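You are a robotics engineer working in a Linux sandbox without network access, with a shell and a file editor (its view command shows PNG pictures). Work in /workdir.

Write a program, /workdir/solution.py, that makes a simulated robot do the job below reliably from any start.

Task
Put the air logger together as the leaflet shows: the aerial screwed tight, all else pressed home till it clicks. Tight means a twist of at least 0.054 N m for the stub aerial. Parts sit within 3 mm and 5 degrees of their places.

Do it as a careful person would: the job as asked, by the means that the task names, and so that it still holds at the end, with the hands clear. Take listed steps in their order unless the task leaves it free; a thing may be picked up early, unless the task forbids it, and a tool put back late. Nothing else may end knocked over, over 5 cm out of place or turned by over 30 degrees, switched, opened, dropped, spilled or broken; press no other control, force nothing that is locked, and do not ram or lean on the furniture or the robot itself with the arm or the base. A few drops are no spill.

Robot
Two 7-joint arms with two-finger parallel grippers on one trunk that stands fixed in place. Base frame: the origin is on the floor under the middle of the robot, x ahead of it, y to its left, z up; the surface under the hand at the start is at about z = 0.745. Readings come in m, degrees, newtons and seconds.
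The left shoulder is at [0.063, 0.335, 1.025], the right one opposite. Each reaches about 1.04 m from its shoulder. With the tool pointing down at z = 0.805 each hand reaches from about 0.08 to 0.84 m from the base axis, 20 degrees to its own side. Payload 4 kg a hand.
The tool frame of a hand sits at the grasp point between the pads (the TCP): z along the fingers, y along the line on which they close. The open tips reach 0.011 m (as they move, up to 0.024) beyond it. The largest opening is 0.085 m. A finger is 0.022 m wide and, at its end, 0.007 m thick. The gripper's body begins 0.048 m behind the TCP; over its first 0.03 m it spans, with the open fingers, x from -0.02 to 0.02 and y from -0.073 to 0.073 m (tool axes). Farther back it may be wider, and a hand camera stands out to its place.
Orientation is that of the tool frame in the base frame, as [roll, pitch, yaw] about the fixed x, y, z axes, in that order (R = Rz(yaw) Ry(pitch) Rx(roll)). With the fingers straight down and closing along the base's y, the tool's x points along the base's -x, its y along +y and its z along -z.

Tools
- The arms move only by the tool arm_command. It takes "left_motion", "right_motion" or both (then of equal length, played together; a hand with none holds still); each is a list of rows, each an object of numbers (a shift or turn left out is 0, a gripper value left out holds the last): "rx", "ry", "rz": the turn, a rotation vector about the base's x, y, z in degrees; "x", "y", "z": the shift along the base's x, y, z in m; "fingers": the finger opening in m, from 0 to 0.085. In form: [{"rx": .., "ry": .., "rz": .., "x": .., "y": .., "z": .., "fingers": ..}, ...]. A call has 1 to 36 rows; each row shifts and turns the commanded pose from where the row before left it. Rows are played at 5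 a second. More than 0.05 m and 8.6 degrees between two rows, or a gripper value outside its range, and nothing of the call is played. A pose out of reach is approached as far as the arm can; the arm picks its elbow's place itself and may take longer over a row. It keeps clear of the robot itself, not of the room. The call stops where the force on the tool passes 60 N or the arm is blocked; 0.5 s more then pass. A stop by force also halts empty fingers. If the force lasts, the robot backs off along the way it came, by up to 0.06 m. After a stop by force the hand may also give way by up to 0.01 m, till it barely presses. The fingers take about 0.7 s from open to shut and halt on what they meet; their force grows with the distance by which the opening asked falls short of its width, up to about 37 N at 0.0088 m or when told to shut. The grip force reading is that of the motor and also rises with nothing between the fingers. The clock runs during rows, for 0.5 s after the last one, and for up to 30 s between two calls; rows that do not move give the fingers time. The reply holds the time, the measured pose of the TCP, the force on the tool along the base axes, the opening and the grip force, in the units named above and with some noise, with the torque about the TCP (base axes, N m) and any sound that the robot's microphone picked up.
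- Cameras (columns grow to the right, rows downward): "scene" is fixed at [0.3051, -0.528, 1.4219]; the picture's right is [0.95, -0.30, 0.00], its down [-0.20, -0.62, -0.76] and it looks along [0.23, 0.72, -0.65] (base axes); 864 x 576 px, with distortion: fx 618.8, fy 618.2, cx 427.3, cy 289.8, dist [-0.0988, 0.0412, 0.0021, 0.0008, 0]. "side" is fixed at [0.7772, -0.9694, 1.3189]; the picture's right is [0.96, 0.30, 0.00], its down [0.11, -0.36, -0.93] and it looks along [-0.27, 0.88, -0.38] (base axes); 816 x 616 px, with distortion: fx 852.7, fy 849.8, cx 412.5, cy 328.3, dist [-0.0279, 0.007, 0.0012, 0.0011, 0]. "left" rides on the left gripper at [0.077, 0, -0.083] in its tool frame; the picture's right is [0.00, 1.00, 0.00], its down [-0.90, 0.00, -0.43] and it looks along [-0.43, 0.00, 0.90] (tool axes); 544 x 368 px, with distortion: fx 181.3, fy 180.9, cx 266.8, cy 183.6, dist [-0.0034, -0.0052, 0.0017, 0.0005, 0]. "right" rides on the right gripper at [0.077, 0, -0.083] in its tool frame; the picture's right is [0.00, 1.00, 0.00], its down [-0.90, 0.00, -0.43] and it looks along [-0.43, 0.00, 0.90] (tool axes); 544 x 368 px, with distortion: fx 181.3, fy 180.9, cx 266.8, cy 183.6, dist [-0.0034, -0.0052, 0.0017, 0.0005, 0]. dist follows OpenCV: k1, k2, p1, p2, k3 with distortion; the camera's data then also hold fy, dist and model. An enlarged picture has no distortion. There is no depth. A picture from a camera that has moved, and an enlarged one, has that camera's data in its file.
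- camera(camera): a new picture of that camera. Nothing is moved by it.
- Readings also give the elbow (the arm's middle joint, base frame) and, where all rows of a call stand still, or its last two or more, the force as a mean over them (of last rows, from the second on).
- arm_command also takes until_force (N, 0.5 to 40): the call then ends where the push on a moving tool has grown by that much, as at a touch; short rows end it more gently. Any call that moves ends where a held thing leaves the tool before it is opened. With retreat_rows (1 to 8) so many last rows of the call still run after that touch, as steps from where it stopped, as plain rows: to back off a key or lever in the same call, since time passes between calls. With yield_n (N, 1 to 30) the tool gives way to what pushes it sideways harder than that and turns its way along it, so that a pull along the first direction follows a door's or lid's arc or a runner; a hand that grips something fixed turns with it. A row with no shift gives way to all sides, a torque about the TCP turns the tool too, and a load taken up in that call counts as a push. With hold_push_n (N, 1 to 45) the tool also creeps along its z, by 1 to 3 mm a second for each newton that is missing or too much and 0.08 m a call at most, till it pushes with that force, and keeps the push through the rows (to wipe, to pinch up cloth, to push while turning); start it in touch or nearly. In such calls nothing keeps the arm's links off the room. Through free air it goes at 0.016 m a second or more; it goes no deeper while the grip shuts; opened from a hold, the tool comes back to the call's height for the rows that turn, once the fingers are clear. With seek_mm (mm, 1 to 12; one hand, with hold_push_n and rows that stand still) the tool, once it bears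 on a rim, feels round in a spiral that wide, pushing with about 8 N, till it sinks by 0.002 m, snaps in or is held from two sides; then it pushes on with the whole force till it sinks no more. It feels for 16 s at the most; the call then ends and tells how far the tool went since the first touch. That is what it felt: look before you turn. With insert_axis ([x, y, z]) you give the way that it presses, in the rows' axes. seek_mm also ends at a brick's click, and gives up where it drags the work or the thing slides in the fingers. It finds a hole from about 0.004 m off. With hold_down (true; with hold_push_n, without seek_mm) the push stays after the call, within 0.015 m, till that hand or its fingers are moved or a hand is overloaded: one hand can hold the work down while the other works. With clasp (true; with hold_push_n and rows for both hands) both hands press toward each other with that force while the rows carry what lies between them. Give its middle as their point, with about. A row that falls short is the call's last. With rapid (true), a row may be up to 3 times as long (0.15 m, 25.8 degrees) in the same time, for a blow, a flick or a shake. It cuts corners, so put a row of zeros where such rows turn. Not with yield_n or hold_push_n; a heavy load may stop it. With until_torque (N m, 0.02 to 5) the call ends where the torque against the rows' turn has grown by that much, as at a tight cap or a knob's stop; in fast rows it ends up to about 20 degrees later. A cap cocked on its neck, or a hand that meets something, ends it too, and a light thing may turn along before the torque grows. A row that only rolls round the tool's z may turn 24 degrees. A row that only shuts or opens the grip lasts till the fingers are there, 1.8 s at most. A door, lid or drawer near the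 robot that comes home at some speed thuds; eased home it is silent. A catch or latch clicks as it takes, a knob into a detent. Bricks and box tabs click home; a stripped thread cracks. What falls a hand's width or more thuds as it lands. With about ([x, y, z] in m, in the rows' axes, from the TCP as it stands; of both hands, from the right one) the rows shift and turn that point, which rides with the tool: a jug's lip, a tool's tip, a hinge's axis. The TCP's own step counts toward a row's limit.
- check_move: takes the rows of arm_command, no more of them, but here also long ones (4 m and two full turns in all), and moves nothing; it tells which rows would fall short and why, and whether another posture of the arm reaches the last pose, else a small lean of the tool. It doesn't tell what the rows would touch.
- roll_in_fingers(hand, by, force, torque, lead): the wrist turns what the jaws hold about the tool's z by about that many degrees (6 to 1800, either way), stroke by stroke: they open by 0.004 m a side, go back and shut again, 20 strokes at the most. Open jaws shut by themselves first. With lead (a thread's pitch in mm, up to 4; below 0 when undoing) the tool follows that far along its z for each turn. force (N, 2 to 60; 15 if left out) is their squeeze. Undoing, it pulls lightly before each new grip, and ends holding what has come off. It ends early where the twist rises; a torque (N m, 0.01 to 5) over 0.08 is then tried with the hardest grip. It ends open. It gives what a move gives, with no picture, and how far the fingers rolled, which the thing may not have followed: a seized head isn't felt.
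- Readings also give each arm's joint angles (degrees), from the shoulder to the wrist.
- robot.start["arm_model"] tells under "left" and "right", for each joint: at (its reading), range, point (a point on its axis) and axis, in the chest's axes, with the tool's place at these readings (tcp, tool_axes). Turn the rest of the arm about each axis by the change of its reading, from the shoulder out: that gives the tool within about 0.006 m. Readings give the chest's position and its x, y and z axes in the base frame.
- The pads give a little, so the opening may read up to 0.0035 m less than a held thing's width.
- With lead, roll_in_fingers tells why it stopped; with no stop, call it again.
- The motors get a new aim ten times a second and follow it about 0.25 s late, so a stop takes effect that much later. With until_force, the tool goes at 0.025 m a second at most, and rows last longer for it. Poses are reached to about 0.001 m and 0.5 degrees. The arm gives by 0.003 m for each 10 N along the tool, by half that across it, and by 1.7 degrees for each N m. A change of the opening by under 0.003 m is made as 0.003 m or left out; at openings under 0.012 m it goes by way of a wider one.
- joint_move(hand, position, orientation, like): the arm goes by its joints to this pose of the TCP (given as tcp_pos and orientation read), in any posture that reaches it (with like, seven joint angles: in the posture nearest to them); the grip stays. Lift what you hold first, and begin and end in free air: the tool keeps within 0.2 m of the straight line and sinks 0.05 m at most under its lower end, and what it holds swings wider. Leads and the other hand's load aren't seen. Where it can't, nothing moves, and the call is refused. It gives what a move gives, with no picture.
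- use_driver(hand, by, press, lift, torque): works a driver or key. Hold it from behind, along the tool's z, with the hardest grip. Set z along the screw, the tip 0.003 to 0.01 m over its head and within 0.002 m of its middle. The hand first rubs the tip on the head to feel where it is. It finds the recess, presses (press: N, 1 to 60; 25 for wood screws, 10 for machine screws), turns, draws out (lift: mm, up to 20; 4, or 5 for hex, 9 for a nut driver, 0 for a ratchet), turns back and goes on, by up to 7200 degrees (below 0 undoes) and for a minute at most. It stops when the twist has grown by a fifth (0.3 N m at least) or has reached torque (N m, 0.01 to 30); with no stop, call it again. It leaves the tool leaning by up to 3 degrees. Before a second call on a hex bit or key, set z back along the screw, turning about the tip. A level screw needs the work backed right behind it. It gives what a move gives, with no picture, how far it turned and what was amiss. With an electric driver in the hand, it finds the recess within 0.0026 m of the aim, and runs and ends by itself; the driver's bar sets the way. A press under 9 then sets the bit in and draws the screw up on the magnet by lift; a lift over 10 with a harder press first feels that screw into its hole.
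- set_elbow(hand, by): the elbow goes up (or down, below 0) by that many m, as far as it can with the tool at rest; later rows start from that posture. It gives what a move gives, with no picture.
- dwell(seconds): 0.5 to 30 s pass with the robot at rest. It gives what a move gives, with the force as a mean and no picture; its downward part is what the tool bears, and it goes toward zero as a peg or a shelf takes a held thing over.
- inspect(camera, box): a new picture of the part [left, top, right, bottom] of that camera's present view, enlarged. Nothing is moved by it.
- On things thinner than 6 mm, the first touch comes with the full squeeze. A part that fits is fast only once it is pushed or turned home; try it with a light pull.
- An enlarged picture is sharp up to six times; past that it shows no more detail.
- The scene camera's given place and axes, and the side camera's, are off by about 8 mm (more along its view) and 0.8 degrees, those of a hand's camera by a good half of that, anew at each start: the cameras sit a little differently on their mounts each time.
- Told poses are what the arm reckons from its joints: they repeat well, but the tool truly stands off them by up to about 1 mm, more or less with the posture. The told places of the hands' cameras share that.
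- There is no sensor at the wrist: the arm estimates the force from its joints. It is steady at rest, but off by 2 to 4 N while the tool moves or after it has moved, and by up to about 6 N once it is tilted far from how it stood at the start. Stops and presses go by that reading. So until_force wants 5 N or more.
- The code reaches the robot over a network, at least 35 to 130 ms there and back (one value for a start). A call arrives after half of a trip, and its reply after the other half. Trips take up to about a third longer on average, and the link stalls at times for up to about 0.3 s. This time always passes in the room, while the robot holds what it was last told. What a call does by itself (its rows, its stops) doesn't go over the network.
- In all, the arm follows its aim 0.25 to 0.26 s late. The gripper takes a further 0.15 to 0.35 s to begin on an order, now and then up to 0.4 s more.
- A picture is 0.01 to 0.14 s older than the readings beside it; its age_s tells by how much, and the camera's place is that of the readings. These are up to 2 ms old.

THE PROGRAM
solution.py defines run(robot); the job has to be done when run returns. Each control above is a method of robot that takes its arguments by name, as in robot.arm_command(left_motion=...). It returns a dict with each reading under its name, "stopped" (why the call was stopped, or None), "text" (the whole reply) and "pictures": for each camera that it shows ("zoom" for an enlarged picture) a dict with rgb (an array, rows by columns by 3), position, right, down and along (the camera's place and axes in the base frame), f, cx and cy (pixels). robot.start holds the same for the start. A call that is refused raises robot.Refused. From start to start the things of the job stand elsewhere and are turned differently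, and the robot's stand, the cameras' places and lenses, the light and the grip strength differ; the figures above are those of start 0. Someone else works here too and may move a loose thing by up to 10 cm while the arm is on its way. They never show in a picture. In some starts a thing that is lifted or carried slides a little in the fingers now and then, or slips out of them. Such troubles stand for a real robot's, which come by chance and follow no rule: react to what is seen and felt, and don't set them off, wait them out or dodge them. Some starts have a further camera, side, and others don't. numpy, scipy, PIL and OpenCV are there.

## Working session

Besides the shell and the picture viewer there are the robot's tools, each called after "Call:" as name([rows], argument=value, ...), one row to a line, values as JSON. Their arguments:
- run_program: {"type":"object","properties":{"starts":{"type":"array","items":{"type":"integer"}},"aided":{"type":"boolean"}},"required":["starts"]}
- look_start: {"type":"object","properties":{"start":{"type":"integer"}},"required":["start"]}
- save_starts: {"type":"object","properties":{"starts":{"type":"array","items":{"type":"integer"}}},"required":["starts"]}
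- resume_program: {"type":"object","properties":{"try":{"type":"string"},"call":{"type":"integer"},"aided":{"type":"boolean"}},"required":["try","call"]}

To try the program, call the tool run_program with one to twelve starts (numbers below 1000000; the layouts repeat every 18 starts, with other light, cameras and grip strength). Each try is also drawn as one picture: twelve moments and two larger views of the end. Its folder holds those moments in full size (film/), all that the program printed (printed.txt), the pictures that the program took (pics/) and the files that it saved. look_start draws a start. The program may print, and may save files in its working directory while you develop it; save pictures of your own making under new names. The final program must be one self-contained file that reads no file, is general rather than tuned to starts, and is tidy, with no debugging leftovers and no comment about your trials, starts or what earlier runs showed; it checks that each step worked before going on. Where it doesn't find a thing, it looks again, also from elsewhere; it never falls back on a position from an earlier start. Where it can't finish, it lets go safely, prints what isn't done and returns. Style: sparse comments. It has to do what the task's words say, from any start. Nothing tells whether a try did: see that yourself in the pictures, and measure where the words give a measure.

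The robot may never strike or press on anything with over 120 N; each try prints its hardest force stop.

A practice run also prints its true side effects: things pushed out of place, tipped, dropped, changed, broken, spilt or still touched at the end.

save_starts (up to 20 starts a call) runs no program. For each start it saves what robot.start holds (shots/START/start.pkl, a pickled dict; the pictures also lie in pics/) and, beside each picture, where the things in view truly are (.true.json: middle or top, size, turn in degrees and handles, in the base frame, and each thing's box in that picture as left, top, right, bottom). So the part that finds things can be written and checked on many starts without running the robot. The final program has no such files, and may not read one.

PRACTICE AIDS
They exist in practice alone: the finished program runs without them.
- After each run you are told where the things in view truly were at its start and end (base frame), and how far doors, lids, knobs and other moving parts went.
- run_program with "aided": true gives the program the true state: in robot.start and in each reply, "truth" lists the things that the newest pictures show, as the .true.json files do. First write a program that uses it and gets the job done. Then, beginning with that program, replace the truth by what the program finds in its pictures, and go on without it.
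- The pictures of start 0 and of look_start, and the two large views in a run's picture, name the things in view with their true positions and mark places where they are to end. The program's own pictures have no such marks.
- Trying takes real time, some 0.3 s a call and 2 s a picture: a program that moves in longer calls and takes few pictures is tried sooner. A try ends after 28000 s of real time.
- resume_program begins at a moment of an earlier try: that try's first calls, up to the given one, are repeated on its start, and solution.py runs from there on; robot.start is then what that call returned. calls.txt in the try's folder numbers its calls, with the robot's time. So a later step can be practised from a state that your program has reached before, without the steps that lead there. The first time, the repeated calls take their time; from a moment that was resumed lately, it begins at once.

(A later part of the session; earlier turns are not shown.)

```bash
cd /workdir && cat src/e_find.py src/f_bench.py
```

```text
# ---------------------------------------------------------------- finding things on the bench

CELL, FALL = 2.0, 45.0
GRID = level(np.mgrid[120:880:CELL, -340:600:CELL].reshape(2, -1).T, TABLE + 12).reshape(380, -1, 3)


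class Chart:
    """A whole picture laid flat on the bench, its colours taken relative to the bench's."""

    def __init__(self, view):
        self.view = view
        pixels, local = view.project(GRID)
        rgb = view.sample(view.rgb, pixels)
        coarse = GRID[::4, ::4]
        hidden = view.blocked(coarse.reshape(-1, 3), 3).reshape(coarse.shape[:2]).astype(np.uint8)
        hidden = cv2.resize(hidden, GRID.shape[1::-1], interpolation=cv2.INTER_NEAREST)
        self.seen = view.within(pixels) & (local[..., 2] > 0) & (hidden == 0)
        bench = cv2.medianBlur(rgb.astype(np.uint8), 75)
        red, green, blue = np.log((rgb + 10) / (bench + 10.0)).transpose(2, 0, 1)
        self.light = (red + green + blue) / 3
        a, b = (red - blue) / 2 ** 0.5, (2 * green - red - blue) / 6 ** 0.5
        self.hue, self.vivid = np.degrees(np.arctan2(b, a)), np.hypot(a, b)

    def coloured(self, hue, spread, full):
        return np.minimum(self.vivid / full, 1) * np.exp(-(wrap(self.hue - hue) / spread) ** 2)

    def plain(self, full):
        return np.clip(self.light / full - 2 * self.vivid, 0, 1)

    def likeness(self, part):
        if part is GAS:
            blurred = cv2.GaussianBlur(self.light, (0, 0), 4)
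            speckled = np.minimum(abs(self.light - blurred) / 0.15, 1)
            return 0.3 * speckled * (self.vivid < 0.3) + self.coloured(-14, 16, 0.2)
        if part in (COVER, HOLDER):
            return self.plain(0.3)
        if part in (KNOB, AERIAL):
            return self.plain(-0.7)
        return self.coloured(*{BASE: (122, 25, 0.25), BATTERY: (22, 14, 0.9), DUST: (180, 14, 0.5),
                               DISPLAY: (-36, 18, 0.3), CAP: (151, 14, 0.45)}[part])


def wall_beside(views):
    """How far to the left the bench's colour gives way to the wall's; None if no step shows."""
    strip = level(np.mgrid[420:600:6, 420:720:2].reshape(2, -1).T, TABLE).reshape(30, -1, 3)
    steps = []
    for view in views:
        pixels = view.project(strip)[0]
        _, green, blue = np.log(view.sample(view.rgb, pixels) + 10).transpose(2, 0, 1)
        hue = blue - green
        steps.append((hue[:, 10:] - hue[:, :-10]) * view.within(pixels[:, 10:]))
    step = np.median(np.vstack(steps), axis=0)
    step = np.convolve(step, np.ones(5) / 5, "same")
    trace("wall", strip[0, 5 + np.argmax(step), 1], step.max())
    return strip[0, 5 + np.argmax(step), 1] if step.max() > 0.04 else None


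def stencil(length, width, yaw):
    """Mean inside a footprint, less the mean of a band round it."""
    half = int((length / 2 + 22) / CELL)
    x, y = (np.mgrid[-half:half + 1, -half:half + 1].T @ turn([0, 0, yaw])[:2, :2]).T * CELL
    outside = np.maximum(abs(x) - length / 2, abs(y) - width / 2)
    inner, band = outside < 0, (outside > 6) & (outside < 18)
    return (inner / inner.sum() - 1.5 * band / band.sum()).astype(np.float32)


def candidates(shape, colours, charts, taken, count):
    """Spots and turns where the colours of these parts show in several charts, the best first."""
    length, width = sorted((shape.high - shape.low)[:2], reverse=True)
    yaws = np.arange(0, 180, 10) if length > 2 * width else [0]
    maps = [(np.max([chart.likeness(part) for part in colours], axis=0) * chart.seen)
            .astype(np.float32) for chart in charts]
    seen = np.array([chart.seen for chart in charts])
    scores = []
    for yaw in yaws:
        kernel = stencil(length, width, yaw)
        logs = np.log(np.maximum([cv2.filter2D(m, -1, kernel) for m in maps], 0) + 0.02)
        scores.append(np.exp((logs * seen).sum(axis=0) / np.maximum(seen.sum(axis=0), 1)) - 0.02)
    best = np.max(scores, axis=0) * np.minimum(seen.sum(axis=0) / 2, 1) ** 3
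    for other, T in taken:
        local = apply(inverse(T), GRID)
        best[((local > other.low - 6) & (local < other.high + 6))[..., :2].all(axis=2)] = 0
    found = []
    for _ in range(count):
        cell = np.unravel_index(np.argmax(best), best.shape)
        if best[cell] < 0.02:
            break
        found.append((GRID[cell][:2], yaws[np.argmax([score[cell] for score in scores])], best[cell]))
        best[np.linalg.norm(GRID - GRID[cell], axis=2) < max(width * 0.7, 20)] = 0
    return found


def match(shape, view, guess, yaws, radius, rough=False):
    """The best fit within a radius of a guess; rough, if the camera's place is not yet known well."""
    sigma, heights = (ROUGH, range(-20, 21, 5)) if rough else (RESTING, [0])
    trials = [spun(guess, shape.middle, (0, 0, yaw)) for yaw in yaws]
    found = search(shape, [view], trials, radius, 1.5, heights)
    return max((refine(shape, [view], fit.T, sigma) for fit in found), key=lambda fit: fit.score)


def turns(shape, period, within=180):
    """Trial turns, finer for larger things."""
    step = min(10.0, 200 / shape.radius)
    half = min(period / 2, within)
    return np.arange(-half, half + 0.1, step) if period else [0.0]


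class Relief:
    """How high the known things stand over the bench."""

    def __init__(self, things):
        self.heights = np.zeros(GRID.shape[:2], np.float32)
        for shape, T in things:
            for solid in shape.solids:
                points, layer = apply(T, solid.points), np.zeros_like(self.heights)
                footprint = cv2.convexHull(self.cells(points)[:, ::-1].copy())
                cv2.fillConvexPoly(layer, footprint, points[:, 2].max() - TABLE)
                self.heights = np.maximum(self.heights, layer)

    def cells(self, points):
        cells = ((points - GRID[0, 0])[..., :2] / CELL).round().astype(np.int32)
        return np.clip(cells, 0, np.array(self.heights.shape, np.int32) - 1)

    def bear(self, points, shifts):
        """The shifts, raised so that the points come to lie on the relief."""
        rows, columns = self.cells(points[:, None] + shifts).transpose(2, 0, 1)
        lifts = (self.heights[rows, columns] - points[:, 2:] + points[:, 2].min()).max(axis=0)
        return shifts + level(np.zeros((len(shifts), 2)), lifts)


def stances(part):
    """The ways in which a part can lie, each with the turn after which it looks the same."""
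    ways = [(pose(), part.period)]
    if part is AERIAL:
        return ways + [(pose(ry=pitch), 360) for pitch in (55, 70, 93, 115, 130)]
    if part is not COVER:
        ways.append((pose(ry=90), 360))
    if part.period == 180:
        ways.append((pose(rx=90), 360))
    return ways + [(pose(ry=180), part.period)]


def match_fallen(part, views, xy, things):
    """The best fit for a part that may lie any way up, also on or against other things."""
    shape, fits, coarse = FALLEN_AERIAL if part is AERIAL else part.shape, [], []
    step, radius = 2.0 if shape.radius < 20 else 3.0, FALL + 20 * (part is AERIAL)
    near = any(other.distance(apply(inverse(T), [[*xy, TABLE + 3]])) < radius + shape.radius
               for other, T in things)
    relief = Relief(things) if near and part is not COVER else None
    heights = range(0, 48, 7) if near and part is COVER else (0, 5) if near else (0,)
    wobbles = np.array(list(product((-1, 0, 1), (-1, 0, 1), (-0.4, 0, 0.4)))) * min(18, 480 / shape.radius)
    for stance, period in stances(part):
        trials = [grounded(shape, pose(*xy, rz=yaw) @ stance @ pose(*-shape.middle))
                  for yaw in turns(shape, period)[::2]]
        for found in search(shape, views, trials, radius, step, heights, 3, relief):
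            coarse.append(found)
            fits.append(refine(shape, views, found.T, LOOSE, reaches=(4, 3, 1.5, 0.7, 0.4)))
            for share in (1.0, 0.5):
                leaning = [spun(found.T, shape.middle, share * wobble) for wobble in wobbles]
                found, = search(shape, views, leaning, 1.5 * step, step, (-4, 0, 4), 1)
            fits.append(refine(shape, views, found.T, LOOSE, reaches=(2, 1.5, 1.0, 0.7, 0.4)))
    if max(fit.score for fit in fits) < SURE:
        for found in best_of(coarse, 2) + best_of(fits, 1):
            for shift, yaw in product(circle(1.2 * step, count=6), (-100, 100)):
                trial = pose(*shift) @ spun(found.T, shape.middle, (0, 0, yaw / shape.radius))
                fits.append(refine(shape, views, trial, LOOSE, reaches=(2, 1.5, 1.0, 0.7, 0.4)))
    fits = [fit for fit in fits if apply(fit.T, shape.points)[:, 2].min() > TABLE - 3]
    trace("fallen", *[(round(f.score, 2), round(tilt(f.T))) for f in best_of(fits, 8)])
    fits = [Fit(fit.T, agreement(shape, views, fit.T)) for fit in best_of(fits, 8)]
    return max(fits, key=lambda fit: fit.score - tilt(fit.T) / 4000, default=Fit(pose(), 0.0))


def agreement(shape, views, T):
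    """A pose's score in views that may each be a little off."""
    counts = np.array([len(view.outline(shape, T)[0]) for view in views])
    scores = [refine(shape, [view], T, NEARLY, reaches=(0.8, 0.4)).score for view in views]
    return float(counts @ scores / max(counts.sum(), 1))


def upended(part, views, T):
    """Whether the dark mark of a part shows on the other end than this pose has it."""
    half, votes = round(0.66 * part.shape.high[0]), 0.0
    grid = np.mgrid[-half:half:0.5, -half:half:0.5].T
    for end, z, way in (("foot", 0, -1), ("top", part.shape.high[2], 1)):
        patch = apply(T, level(grid.reshape(-1, 2), z))
        for view in views:
            ray, pixels = view.camera[:3, 3] - patch.mean(axis=0), view.project(patch)[0]
            facing = way * ray @ T[:3, 2] / norm(ray)
            if facing > 0.2 and view.within(pixels).all() and not view.blocked(patch[::7]).any():
                face = view.sample(view.rgb, pixels.reshape(grid.shape)).max(axis=2) + 5
                filled = cv2.morphologyEx(face, cv2.MORPH_CLOSE, np.ones((17, 17), np.uint8))
                marked = np.percentile(1 - face / filled, 93) > 0.2
                trace("mark", end, round(facing, 2), np.percentile(1 - face / filled, 93))
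                votes += facing if marked == (end == part.mark) else -facing
    return votes < 0
# ---------------------------------------------------------------- knowing where things are

LOOKOUTS = [(380, 250), (570, 250), (570, 0), (380, 0)]


def around(shape, T, margin):
    low, high = shape.low - [margin, margin, 0], shape.high + [margin, margin, 0]
    return apply(T, block(*zip(low, high)))


class Bench:
    """The arms, and what their cameras have shown of the things on the bench."""

    def __init__(self, robot):
        self.arms = [Arm(robot, "left"), Arm(robot, "right")]
        self.arm, self.room = None, Room()
        self.spots, self.fitted, self.ground = {}, (), []
        self.fallen, self.stance, self.failed, self.lodged = {}, None, [], []

    def shape(self, part):
        if part is COVER and 45 < tilt(self.spots.get(part, pose())) < 135:
            return SHADED_COVER
        return logger(self.fitted) if part is BASE else part.shape

    def things(self, but=None):
        return [(self.shape(part), T) for part, T in self.spots.items() if part is not but]

    def note(self, part, T):
        self.spots[part] = T
        self.ground.append(T[:2, 3])
        points = np.vstack([apply(place, shape.points) for shape, place in self.things()])
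        self.room.far = max(self.room.far, points[:, 0].max() + 8)
        self.room.right = max(self.room.right, 45 - points[:, 1].min())
        self.room.top = max(HEADROOM, points[:, 2].max() + 10)

    def forget(self, *parts):
        for part in parts:
            T, holder = self.spots.pop(part, None), self.spots.get(HOLDER)
            if part is AERIAL and T is not None and holder is not None and norm((T - holder)[:2, 3]) < 4:
                del self.spots[HOLDER]

    def use(self, arm):
        """Parks the other arm."""
        if arm is not self.arm:
            for other in self.arms:
                if other is not arm:
                    self.rise(other)
                    other.travel(pointing((240, 390 * other.side, 1060), 0), self.room)
            self.arm = arm

    def rise(self, arm, height=None):
        lift = (height or self.room.top + 55) - arm.tool[2, 3]
        if lift > 4:
            goal = pose(z=lift) @ arm.aim
            try:
                arm.go(arm.drawn_in(goal), step=35, rest=0)
            except Short:
                arm.go(arm.drawn_in(pointing(goal[:3, 3], heading(goal[:, 0]))), rest=0)

    def look(self, part, T, margin, others=()):
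        """A picture of a thing, with all else that may hide it."""
        arm, points = self.arm, around(self.shape(part), T, margin)
        if arm.tool[2, 3] < TABLE + 100:
            local = apply(inverse(arm.tool), points)
            local[:, 0] = np.maximum(local[:, 0], min(-30, local[:, 0].max() - 135))
            points = apply(arm.tool, local)
        return arm.look(points, [*self.things(but=part), *arm.burden(), *others])

    def survey(self):
        """Finds all things whose place is not known, the base first."""
        for part, xy in self.fallen.items():
            if part in self.missing() and xy is not None:
                self.locate(part, [xy])
                self.fallen[part] = None
        for again, (yaw, shift) in enumerate(((0, 0), (-25, -45), (25, 35))):
            if not self.missing():
                return
            lookouts = [pointing((x + shift, y - shift / 2, TABLE + 295), yaw) for x, y in LOOKOUTS]
            charts = self.charts(lookouts)
            if BASE not in self.spots:
                self.discover(BASE, charts, lookouts)
            if BASE not in self.spots:
                continue
            if not self.arm.calibrated:
                self.calibrate()
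                charts = self.charts(lookouts)
            if self.arm.side > 0 and (wall := wall_beside([chart.view for chart in charts[:2]])):
                self.room.wall = wall - 3
            for part in self.missing():
                if part is AERIAL:
                    self.discover_perched(charts, lookouts)
                if part not in self.spots and part not in self.fallen:
                    self.discover(part, charts, lookouts)
            for part in self.missing():
                if again or part in self.fallen:
                    found = candidates(part.shape, [part], charts, self.things(BASE), 5)
                    found.sort(key=lambda spot: max(0.0, spot[0][0] - self.room.far) / 60 - math.log(spot[2]))
                    spots = [xy for xy, _, _ in found[:2]]
                    spots += [apply(self.spots[BASE], (x, 0, 0))[:2] for x in (-50, 50) if again == 1]
                    self.locate(part, spots)
        if self.missing():
            raise Trouble("not found: " + ", ".join(part.name for part in self.missing()))

    def charts(self, lookouts):
        self.rise(self.arm)
        charts = []
        for lookout in lookouts:
            self.arm.travel(lookout, self.room)
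            charts.append(Chart(self.arm.look(None, self.arm.burden())))
        return charts

    def missing(self):
        return [part for part in (BASE, COVER, AERIAL, BATTERY, DUST, CAP, DISPLAY, KNOB, GAS)
                if part not in (*self.spots, *self.fitted, self.arm.held)]

    def locate(self, part, spots):
        """Notes where a part lies, by the best of its fits near these spots."""
        best = Fit(None, SURE if part is COVER else LIKELY)
        for xy in spots:
            best = max(best, self.examine(part, xy), key=lambda fit: fit.score)
            if best.score > SURE:
                break
        if best.T is not None:
            self.note(part, best.T)

    def examine(self, part, xy):
        """Looks from three sides for a part that may have fallen near a spot."""
        arm, shape, views = self.arm, part.shape, []
        self.rise(arm)
        space = apply(pose(*xy, TABLE + 20), circle(FALL + shape.radius) @ np.eye(2, 3))
        for yaw in heading(xy - arm.shoulder[:2]) + np.array([-115, 0, 115]):
            T = pointing((*xy, self.room.top + 70), yaw) @ pose(x=35)
            with suppress(Blocked):
                arm.travel(self.room.confine(T, arm.bulk(T)), self.room, play=3)
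                views.append(arm.look(space))
        if len(views) < 2:
            return Fit(None, 0.0)
        fit = match_fallen(part, views, xy, self.things())
        trace("examine", part.name, xy, round(fit.score, 2), twist(fit.T), "tilt %.0f" % tilt(fit.T), dev_true(part, fit.T))
        if fit.score < LIKELY:
            return fit
        T = fit.T
        for view in views:
            view.blockers += self.things()
        if part.mark and upended(part, views, T):
            T = refine(shape, views, spun(T, shape.middle, 180 * T[:3, 1]), LOOSE).T
            trace("upended", tilt(T))
        if not part.period:
            T = T @ pose(rz=heading(T[2]))
        if tilt(T) < 6 and T[2, 3] < TABLE + (8 if part is AERIAL else 2):
            T = refine(shape, views, resting(T, 6 * (T[2, 3] > TABLE + 3))).T
        elif apply(T, shape.points)[:, 2].min() < TABLE + 1.5:
            T = grounded(shape, T)
        return Fit(T, fit.score)

    def discover(self, part, charts, lookouts):
        shape, colours = self.shape(part), [part]
        if part is BASE:
            colours = [COVER] if COVER in self.fitted else [BASE, *self.fitted]
        spots = candidates(shape, colours, charts, self.things(), 4)
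        if part is HOLDER:
            shape = PERCHED
        yaws = turns(shape, part.period)
        if part.period == 360:
            yaws = turns(shape, 360, within=12)
            yaws = np.r_[yaws, yaws + 180]
        for xy, yaw, _ in spots:
            guess = pose(*xy, TABLE, rz=yaw)
            for lookout in sorted(lookouts, key=lambda T: self.remoteness(T, xy))[:2]:
                self.arm.travel(lookout, self.room)
                view = self.arm.look(around(shape, guess, 28), self.things() + self.arm.burden())
                fit = match(shape, view, guess, yaws, 25, not self.arm.calibrated)
                trace("discover", part.name, xy, round(fit.score, 2), twist(fit.T))
                if fit.score > (LIKELY if part is BASE else SURE):
                    return self.note(part, fit.T)
                if fit.score < 0.45:
                    break

    def discover_perched(self, charts, lookouts):
        """Finds the aerial's holder, and looks from aside whether the aerial stands on it."""
        if HOLDER not in self.spots:
            self.discover(HOLDER, charts, lookouts)
        if HOLDER not in self.spots:
            return
        T = self.spots[HOLDER] @ pose(z=6)
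        for lookout in sorted(lookouts, key=lambda L: abs(norm((L @ self.arm.mount - T)[:2, 3]) - 170))[:3]:
            self.arm.travel(lookout, self.room)
            fit = refine(AERIAL.shape, [self.look(AERIAL, T, 25)], T)
            trace("perched", round(fit.score, 2), twist(inverse(T) @ fit.T))
            if fit.score > LIKELY:
                return self.note(AERIAL, T)

    def recheck(self, part, radius, others=()):
        """Measures a thing again from where the hand is; forgets it if it has gone."""
        T, shape = self.spots[part], self.shape(part)
        view = self.look(part, T, radius + 4, others)
        fit = refine(shape, [view], T)
        if fit.score < SURE + 0.1 or norm((fit.T - T)[:3, 3]) > 2:
            yaws = turns(shape, part.period if tilt(T) < 20 else 360, 12)
            other = match(shape, view, T, yaws, radius)
            fit = max(fit, other, key=lambda fit: fit.score)
        trace("recheck", part.name, round(fit.score, 2), twist(fit.T), twist(inverse(T) @ fit.T)[[0, 1, 5]], dev_true(part, fit.T))
        shift = norm((fit.T - T)[:3, 3])
        if fit.score > (FAINT if shift < 1.5 else LIKELY):
            self.note(part, fit.T)
        elif fit.score < 0.35 or shift > 4 or part is BASE:
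            self.forget(part)
            raise Trouble(f"the {part.name} is not where it was")
        return self.spots[part]

    def remoteness(self, lookout, xy):
        here = self.arm.at(lookout)
        return norm(xy - lookout[:2, 3]) - 70 * here

    def calibrate(self):
        """Finds how the camera sits on the hand, from views of the base from four sides."""
        arm, shape = self.arm, self.shape(BASE)
        for _ in range(0 if arm.calibrated else 3):
            guess = resting(self.spots[BASE])
            outward, seen = heading(guess[:3, 3] - arm.shoulder), []
            self.rise(arm)
            for yaw, height in ((-120, 215), (-40, 145), (40, 215), (120, 145)):
                arm.travel(pointing(apply(guess, (0, 0, height)), outward + yaw), self.room, play=3)
                view = self.look(BASE, guess, 25)
                fit = match(shape, view, guess, [-2, 0, 2], 25, rough=True)
                fit = refine(shape, [view], fit.T, ROUGH)
                trace("calib view", round(fit.score, 2), twist(fit.T))
                if fit.score > LIKELY:
                    seen.append((view.camera, fit))
            if len(seen) < 4:
                continue
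            correction, T, misfit = hand_eye(seen, shape.middle)
            trace("calib", twist(correction), twist(T), misfit)
            if misfit < 1.0:
                arm.mount, arm.calibrated = arm.mount @ correction, True
                self.note(BASE, resting(T))
                return
        if not arm.calibrated:
            self.forget(BASE)
            raise Trouble("the hand's camera could not be calibrated")


def hand_eye(seen, middle):
    """The camera's correction and the thing's pose that agree best with all the views."""
    centre = pose(*middle)
    start = resting(seen[0][1].T)
    slack = np.diag(np.square([0.3, 0.3, 0.4, 0.06, 0.06, 0.1]))
    weights = [np.linalg.inv(np.linalg.cholesky(fit.spread + slack)) for _, fit in seen]

    def gaps(x):
        T = start @ pose(*x[6:]) @ centre
        shown = [camera @ pose(*x[:6]) @ inverse(camera) @ fit.T @ centre for camera, fit in seen]
        return [np.r_[S[:3, 3] - T[:3, 3], twist(S @ inverse(T))[3:]] for S in shown]

    def errors(x):
        priors = x / [6, 6, 8, 0.6, 0.6, 0.6, FREE, FREE, 0.1, 0.05, 0.05, FREE]
        return np.concatenate([priors, *(w @ gap for w, gap in zip(weights, gaps(x)))])

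    x = least_squares(errors, np.zeros(12)).x
    return pose(*x[:6]), start @ pose(*x[6:]), max(norm(gap[:2]) for gap in gaps(x))
```

```bash
cd /workdir && cat src/a_shapes.py src/b_models.py
```

```text
"""Assembles the air logger. Lengths are in mm and angles in degrees."""
import math
from contextlib import suppress
from dataclasses import dataclass
from functools import cached_property, lru_cache
from itertools import islice, product

import cv2
import numpy as np
from scipy.optimize import least_squares
from scipy.spatial import ConvexHull
from scipy.spatial.transform import Rotation

TABLE = 745.0
HEADROOM = TABLE + 95


# ---------------------------------------------------------------- poses

def turn(vector):
    return cv2.Rodrigues(np.radians(np.asarray(vector, float)))[0]


def pose(x=0.0, y=0.0, z=0.0, rx=0.0, ry=0.0, rz=0.0):
    T = np.eye(4)
    T[:3, :3] = turn([rx, ry, rz])
    T[:3, 3] = x, y, z
    return T


def placed(position, rotation):
    """A pose from the robot's own units."""
    T = pose(*1000 * np.array(position))
    T[:3, :3] = rotation.as_matrix()
    return T


def twist(T):
    return np.r_[T[:3, 3], Rotation.from_matrix(T[:3, :3]).as_rotvec(degrees=True)]


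def inverse(T):
    return np.linalg.inv(T)


def apply(T, points):
    return np.asarray(points, float) @ T[:3, :3].T + T[:3, 3]


def heading(vector):
    return math.degrees(math.atan2(vector[1], vector[0]))


def wrap(angle):
    return (angle + 180.0) % 360.0 - 180.0


def tilt(T):
    return math.degrees(math.acos(np.clip(T[2, 2], -1.0, 1.0)))


def resting(T, height=0.0):
    """The level pose on the bench under this one."""
    return pose(*T[:2, 3], TABLE + height, rz=heading(T[:, 0]))


def grounded(shape, T):
    """The pose raised or lowered till the shape just touches the bench."""
    return pose(z=TABLE - apply(T, shape.points)[:, 2].min()) @ T


def spun(T, point, vector):
    """The pose turned about one of its points."""
    pivot = apply(T, point)
    return pose(*pivot, *vector) @ pose(*-pivot) @ T


def norm(vector):
    return float(np.linalg.norm(vector))


# ---------------------------------------------------------------- shapes

# A tint is the mix of red, green and blue that is higher inside an edge than outside.
ANY = (0.0, 0.0, 0.0)
LIGHT = (0.33, 0.34, 0.33)
DARK = (-0.33, -0.34, -0.33)
YELLOW = (0.4, 0.4, -0.8)
BLUE = (-0.7, 0.0, 0.7)
RED = (0.8, -0.4, -0.4)
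TEAL = (-0.8, 0.4, 0.4)
GREEN = (-0.6, 0.8, -0.2)
ORANGE = (0.7, 0.0, -0.7)
GOLD = (0.8, -0.3, -0.5)
BRASS = (0.6, 0.1, -0.7)
ON_BOARD = (0.2, -0.9, 0.0)
IN_RIM = (-0.2, 0.9, 0.0)


def circle(radius, x=0.0, count=48):
    angles = np.linspace(0, 2 * np.pi, count, endpoint=False)
    return np.c_[x + radius * np.cos(angles), radius * np.sin(angles)]


def oblong(length, width, x=0.0, corner=0.0):
    angles = np.radians(np.linspace(0, 90, 5) if corner else [45.0])
    arcs = []
    for quarter, (sx, sy) in enumerate([(1, 1), (-1, 1), (-1, -1), (1, -1)]):
        a = angles + quarter * np.pi / 2
        middle = [x + sx * (length / 2 - corner), sy * (width / 2 - corner)]
        arcs.append(middle + corner * np.c_[np.cos(a), np.sin(a)])
    return np.vstack(arcs)


def level(curve, z):
    return np.c_[curve, np.full(len(curve), z)]


def prism(curve, low, high):
    return np.vstack([level(curve, low), level(curve, high)])


def lathe(profile, x=0.0):
    return np.vstack([level(circle(radius, x), z) for radius, z in profile])


def rounded_box(length, width, height, radius):
    layers = []
    for a in np.radians([0, 22.5, 45, 67.5, 90]):
        inset, rise = radius * (1 - math.cos(a)), radius * (1 - math.sin(a))
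        curve = oblong(length - 2 * inset, width - 2 * inset, 0, max(radius - inset, 0.01))
        layers += [level(curve, rise), level(curve, height - rise)]
    return np.vstack(layers)


def resample(ring, lengths, step):
    """Evenly spaced points and directions on a closed polygon."""
    ends = np.cumsum(lengths)
    at = (np.arange(max(8, int(ends[-1] / step))) + 0.5)
    at *= ends[-1] / len(at)
    side = np.searchsorted(ends, at)
    along = (np.roll(ring, -1, axis=0) - ring)[side]
    points = ring[side] + along * (1 - (ends[side] - at) / lengths[side])[:, None]
    return points, along / np.linalg.norm(along, axis=1)[:, None]


class Solid:
    """A convex body: it shows its silhouette if it has a tint, and hides what is behind it."""

    def __init__(self, points, tint=None):
        hull = ConvexHull(points)
        self.points = np.asarray(points, float)[hull.vertices]
        self.planes = np.unique(hull.equations.round(4), axis=0)
        self.tint = tint

    def moved(self, shift):
        return Solid(self.points + shift, self.tint)

    def distance(self, points):
        return (points @ self.planes[:, :3].T + self.planes[:, 3]).max(axis=1)

    def edge(self, eye, step):
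        rays = self.points - eye
        ahead = rays.mean(axis=0) / norm(rays.mean(axis=0))
        right = np.cross(ahead, np.eye(3)[np.argmin(abs(ahead))])
        right /= norm(right)
        depth = rays @ ahead
        flat = rays @ np.c_[right, np.cross(right, ahead)] * (depth.mean() / depth)[:, None]
        order = cv2.convexHull(flat.astype(np.float32), returnPoints=False)[:, 0]
        lengths = np.linalg.norm(np.roll(flat[order], -1, axis=0) - flat[order], axis=1)
        return resample(self.points[order], lengths + 1e-9, step)

    def hides(self, points, eye, margin):
        depth = points @ self.planes[:, :3].T + self.planes[:, 3] - margin
        slope = (eye - points) @ self.planes[:, :3].T
        crossing = -depth / np.where(abs(slope) < 1e-9, 1e-9, slope)
        enter = np.where(slope < 0, crossing, 0.0).max(axis=1)
        leave = np.where(slope >= 0, crossing, 1.0).min(axis=1)
        return enter < leave


class Shell(Solid):
    """A solid that is open underneath."""

    def hides(self, points, eye, margin):
        hidden = super().hides(points, eye, margin)
        if eye[2] < 0:
            mouth = points + (eye - points) * (points[:, 2:] / (points[:, 2:] - eye[2]))
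            hidden &= (self.distance(mouth + [0, 0, 5]) > -2) | (self.distance(points) > -1)
        return hidden


class Line:
    """A level curve; for a wall, its height is `facing` where its outside looks at the eye."""

    def __init__(self, curve, z, tint, facing=None):
        self.curve, self.z, self.tint = curve, z, tint
        self.facing = z if facing is None else facing

    def moved(self, shift):
        return Line(self.curve + shift[:2], self.z + shift[2], self.tint, self.facing + shift[2])

    def edge(self, eye, step):
        lengths = np.linalg.norm(np.roll(self.curve, -1, axis=0) - self.curve, axis=1)
        points, along = resample(self.curve, lengths, step)
        outward = along[:, ::-1] * [1, -1]
        faces = ((eye[:2] - points) * outward).sum(axis=1) > 0
        sense = 1 if eye[2] > self.z else -1
        return np.c_[points, np.where(faces, self.facing, self.z)], level(sense * along, 0.0)


class Shape:
    def __init__(self, *pieces):
        self.pieces = pieces
        self.solids = [p for p in pieces if isinstance(p, Solid)]
        self.edges = [p for p in pieces if p.tint is not None]
        self.points = np.vstack([s.points for s in self.solids])
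        self.low, self.high = self.points.min(axis=0), self.points.max(axis=0)
        self.middle = (self.low + self.high) / 2
        self.radius = float(np.linalg.norm(self.points - self.middle, axis=1).max())

    def moved(self, shift):
        return [piece.moved(np.array(shift)) for piece in self.pieces]

    def distance(self, points):
        return np.min([s.distance(points) for s in self.solids], axis=0)

    @cached_property
    def skin(self):
        """Points spread over the surface."""
        ticks = [np.linspace(a, b, 2 + int((b - a) / 4)) for a, b in zip(self.low, self.high)]
        grid = np.stack(np.meshgrid(*ticks), axis=-1).reshape(-1, 3)
        return grid[abs(self.distance(grid) + 0.5) < 2.0]

    @cached_property
    def core(self):
        """Points spread just under the surface."""
        return self.skin - np.clip(self.skin - self.middle, -2, 2)

    def hides(self, points, eye, margin):
        return np.any([s.hides(points, eye, margin) for s in self.solids], axis=0)

    def outline(self, eye, step):
        """Points, directions, tints and piece numbers of the edges that the eye sees."""
        found = [piece.edge(eye, step) for piece in self.edges]
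        points, along = (np.vstack(column) for column in zip(*found))
        piece = np.repeat(np.arange(len(found)), [len(p) for p, _ in found])
        tints = np.array([edge.tint for edge in self.edges])[piece]
        seen = ~self.hides(points, eye, -0.08)
        return points[seen], along[seen], tints[seen], piece[seen]
# ---------------------------------------------------------------- the kit

@dataclass(eq=False)
class Part:
    name: str
    shape: Shape
    period: float           # the turn after which it looks the same; 0 if round
    seat: tuple = None      # where its foot ends up on the base
    width: float = 0.0      # between the fingers
    tips: float = 0.0       # height of the fingertips over its foot
    entry: float = 0.0      # height over the seat at which it can first touch
    inside: float = 0.0     # height over the seat below which it has surely entered
    rim: np.ndarray = None  # outside of its socket
    mark: str = None        # the end that bears a dark label, fan or bore


def socket(outside, inside, chamfer, x):
    pads = [Line(oblong(1.56, 5.2, x + 3 * k), BOARD, GOLD) for k in (-1.5, -0.5, 0.5, 1.5)]
    return [Line(outside, RIM, ON_BOARD, BOARD), Line(inside, BOARD, IN_RIM, RIM - chamfer), *pads]


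def box_socket(length, width, x):
    return socket(oblong(length + 4.6, width + 4.6, x), oblong(length + 0.4, width + 0.4, x), 0.5, x)


def cover_shape(wall, hole):
    slots = [oblong(1.5, 19.3, 51 + 4 * k, 0.6) for k in (-1.5, -0.5, 0.5, 1.5)]
    holes = [circle(3.85, -78), circle(10.25, -18), circle(4, 72), oblong(27.8, 21.7, 22, 1.2)]
    return Shape(Shell(prism(oblong(180.1, 58.1, 0, 4.1), 0, 28), wall),
                 Line(oblong(174, 52, 0, 1), 0, hole),
                 *[Line(curve, z, hole) for curve in holes + slots for z in (28, 26)])


def aerial_shape(collar):
    return Shape(Solid(lathe([(6.9, 0), (6.9, 12)]), collar),
                 Solid(lathe([(6.2, 12), (6.2, 30.5), (4, 75.5), (2.5, 77.8)]), DARK))


BOARD, SEAT, RIM = 7.0, 7.6, 10.5
BASE = Part("base", Shape(
    Solid(prism(oblong(180, 58, 0, 4), 0, 5)), Line(oblong(164, 50, 0, 3), BOARD, GREEN),
    *box_socket(26, 42, -55), *box_socket(36, 36, -18), *box_socket(32, 26, 22),
    *socket(circle(11, 53), circle(8.75, 53), 0, 53),
    Solid(lathe([(2.8, BOARD), (2.8, 39.1), (1.8, 40.1)], -78), ANY),
    Solid(lathe([(3, BOARD), (3, 44), (2, 45)], 72), ANY),
    Solid(prism(oblong(11.8, 11.8, 72), BOARD, 14.3), ANY)), 360)
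BATTERY = Part("battery", Shape(Solid(rounded_box(26, 41.9, 16.85, 2), YELLOW)),
               180, (-55, 0, SEAT), 42, 7, 3, 2.4, oblong(30.6, 46.6, -55), "top")
DUST = Part("dust sensor", Shape(
    Solid(rounded_box(35.85, 35.85, 16.1, 0.9), BLUE), Line(circle(11), 16.1, ORANGE)),
    90, (-18, 0, SEAT), 36, 7, 3, 2.4, oblong(40.6, 40.6, -18), "top")
DISPLAY = Part("display", Shape(
    Solid(rounded_box(32, 26, 21.3, 0.9), RED), Solid(prism(oblong(30, 23.9), 21.3, 23.2), ANY)),
    180, (22, 0, SEAT), 26, 8, 3, 2.4, oblong(36.6, 30.6, 22))
GAS = Part("gas sensor", Shape(
    Solid(lathe([(7.9, 0), (8.5, 0.6), (8.5, 6)]), ORANGE), Line(circle(8.2), 6, BLUE),
    Solid(lathe([(8.2, 6), (8.2, 13.5), (6.5, 18.1)]), ANY),
    Line(circle(6.5), 18.1, ANY), Line(circle(5.5), 18.1, ANY)),
    0, (53, 0, SEAT), 16.4, 7, 3, 2.4, circle(11, 53))
COVER = Part("cover", cover_shape(LIGHT, DARK), 360, (0, 0, 6), 58, 8, 40, 4.5)
CAP = Part("inlet cap", Shape(
    Solid(lathe([(13.45, 6), (13.45, 14.7), (12, 16.1)]), TEAL), Line(circle(12), 16.1, ANY),
    Solid(lathe([(9, 0), (10, 1), (10, 6)]), ANY), Line(circle(9), 0, ANY)), 0, (-18, 0, 28.4), 27, 7.5, 6, 4)
KNOB = Part("menu knob", Shape(Solid(lathe([(9.95, 0), (9.95, 14.3), (9.4, 15.5)]), DARK)),
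            0, (72, 0, 35), 19.6, 4, 11, 6, mark="foot")
AERIAL = Part("aerial", aerial_shape(ANY), 0, (-78, 0, 35), 12.4, 14, 6, 4.6)
HOLDER = Part("aerial holder", Shape(
    Solid(prism(oblong(50, 50), 0, 4)), Line(oblong(49.4, 49.4, 0, 1), 4.7, LIGHT),
    Solid(prism(circle(2.5), 4, 14))), 90)
PERCHED = Shape(*HOLDER.shape.pieces, *AERIAL.shape.moved((0, 0, 6)))
SHADED_COVER, FALLEN_AERIAL = cover_shape(ANY, ANY), aerial_shape(BRASS)

MODULES = [BATTERY, DUST, DISPLAY, GAS]
STEPS = MODULES + [COVER, CAP, KNOB, AERIAL]


@lru_cache(None)
def logger(fitted):
    """The base with these parts on it."""
    pieces = list(BASE.shape.pieces)
    for part in fitted:
        pieces += part.shape.moved(part.seat)
        if part.rim is not None:
            pieces.append(Solid(prism(part.rim, BOARD, RIM)))
    return Shape(*pieces)


# ---------------------------------------------------------------- the hand, in its tool frame

def fingertip(opening):
    """How far the tips reach beyond the TCP; the fingers swing on parallel links."""
    return math.sqrt(57.15 ** 2 - (opening / 2 - 5.5) ** 2) - 32.85


def block(x, y, z):
    return np.array([(a, b, c) for a in x for b in y for c in z], float)


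PALM = [Solid(block((-38, 38), (-38, 38), (-62, -140))),
        Solid(block((-66, -30), (-24, 24), (-62, -115))),
        Solid(block((40, 102), (-24, 24), (-92, -190))),
        Solid(np.vstack([block([88], (-24, 24), [-60]), block((58, 102), (-24, 24), [-80])]))]


@lru_cache(None)
def hand_shape(opening, palm=True):
    tip, inner = fingertip(opening), opening / 2
    pad = np.vstack([block((-11, 11), (inner, inner + 7.5), [tip]),
                     block((-11, 11), (inner, inner + 8.5), [tip - 38])])
    finger = np.vstack([block((-9, 9), (inner + 7, inner + 10), [tip - 8]),
                        block((-13.5, 13.5), (inner + 7, inner + 16), [tip - 28]),
                        block((-13.5, 13.5), (inner + 2, inner + 31), [tip - 48])])
    links = np.vstack([block((-19.5, 19.5), (inner + 1, inner + 24), [tip - 38]),
                       block((-19.5, 19.5), (inner - 2, inner + 31), [tip - 52]),
                       block((-19.5, 19.5), (8, 64 + opening / 10), (-62, -92))])
    sides = [Solid(p * [1, side, 1]) for p in (pad, finger, links) for side in (1, -1)]
    return Shape(*sides, *(PALM if palm else PALM[:2]))


def pointing(position, yaw, lean=0.0):
    """Fingers down, the camera standing out toward `yaw`; a lean lifts the camera."""
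    T = pose(*position, rz=yaw) @ pose(ry=-lean)
    return T @ np.diag([1.0, -1.0, -1.0, 1.0])
```

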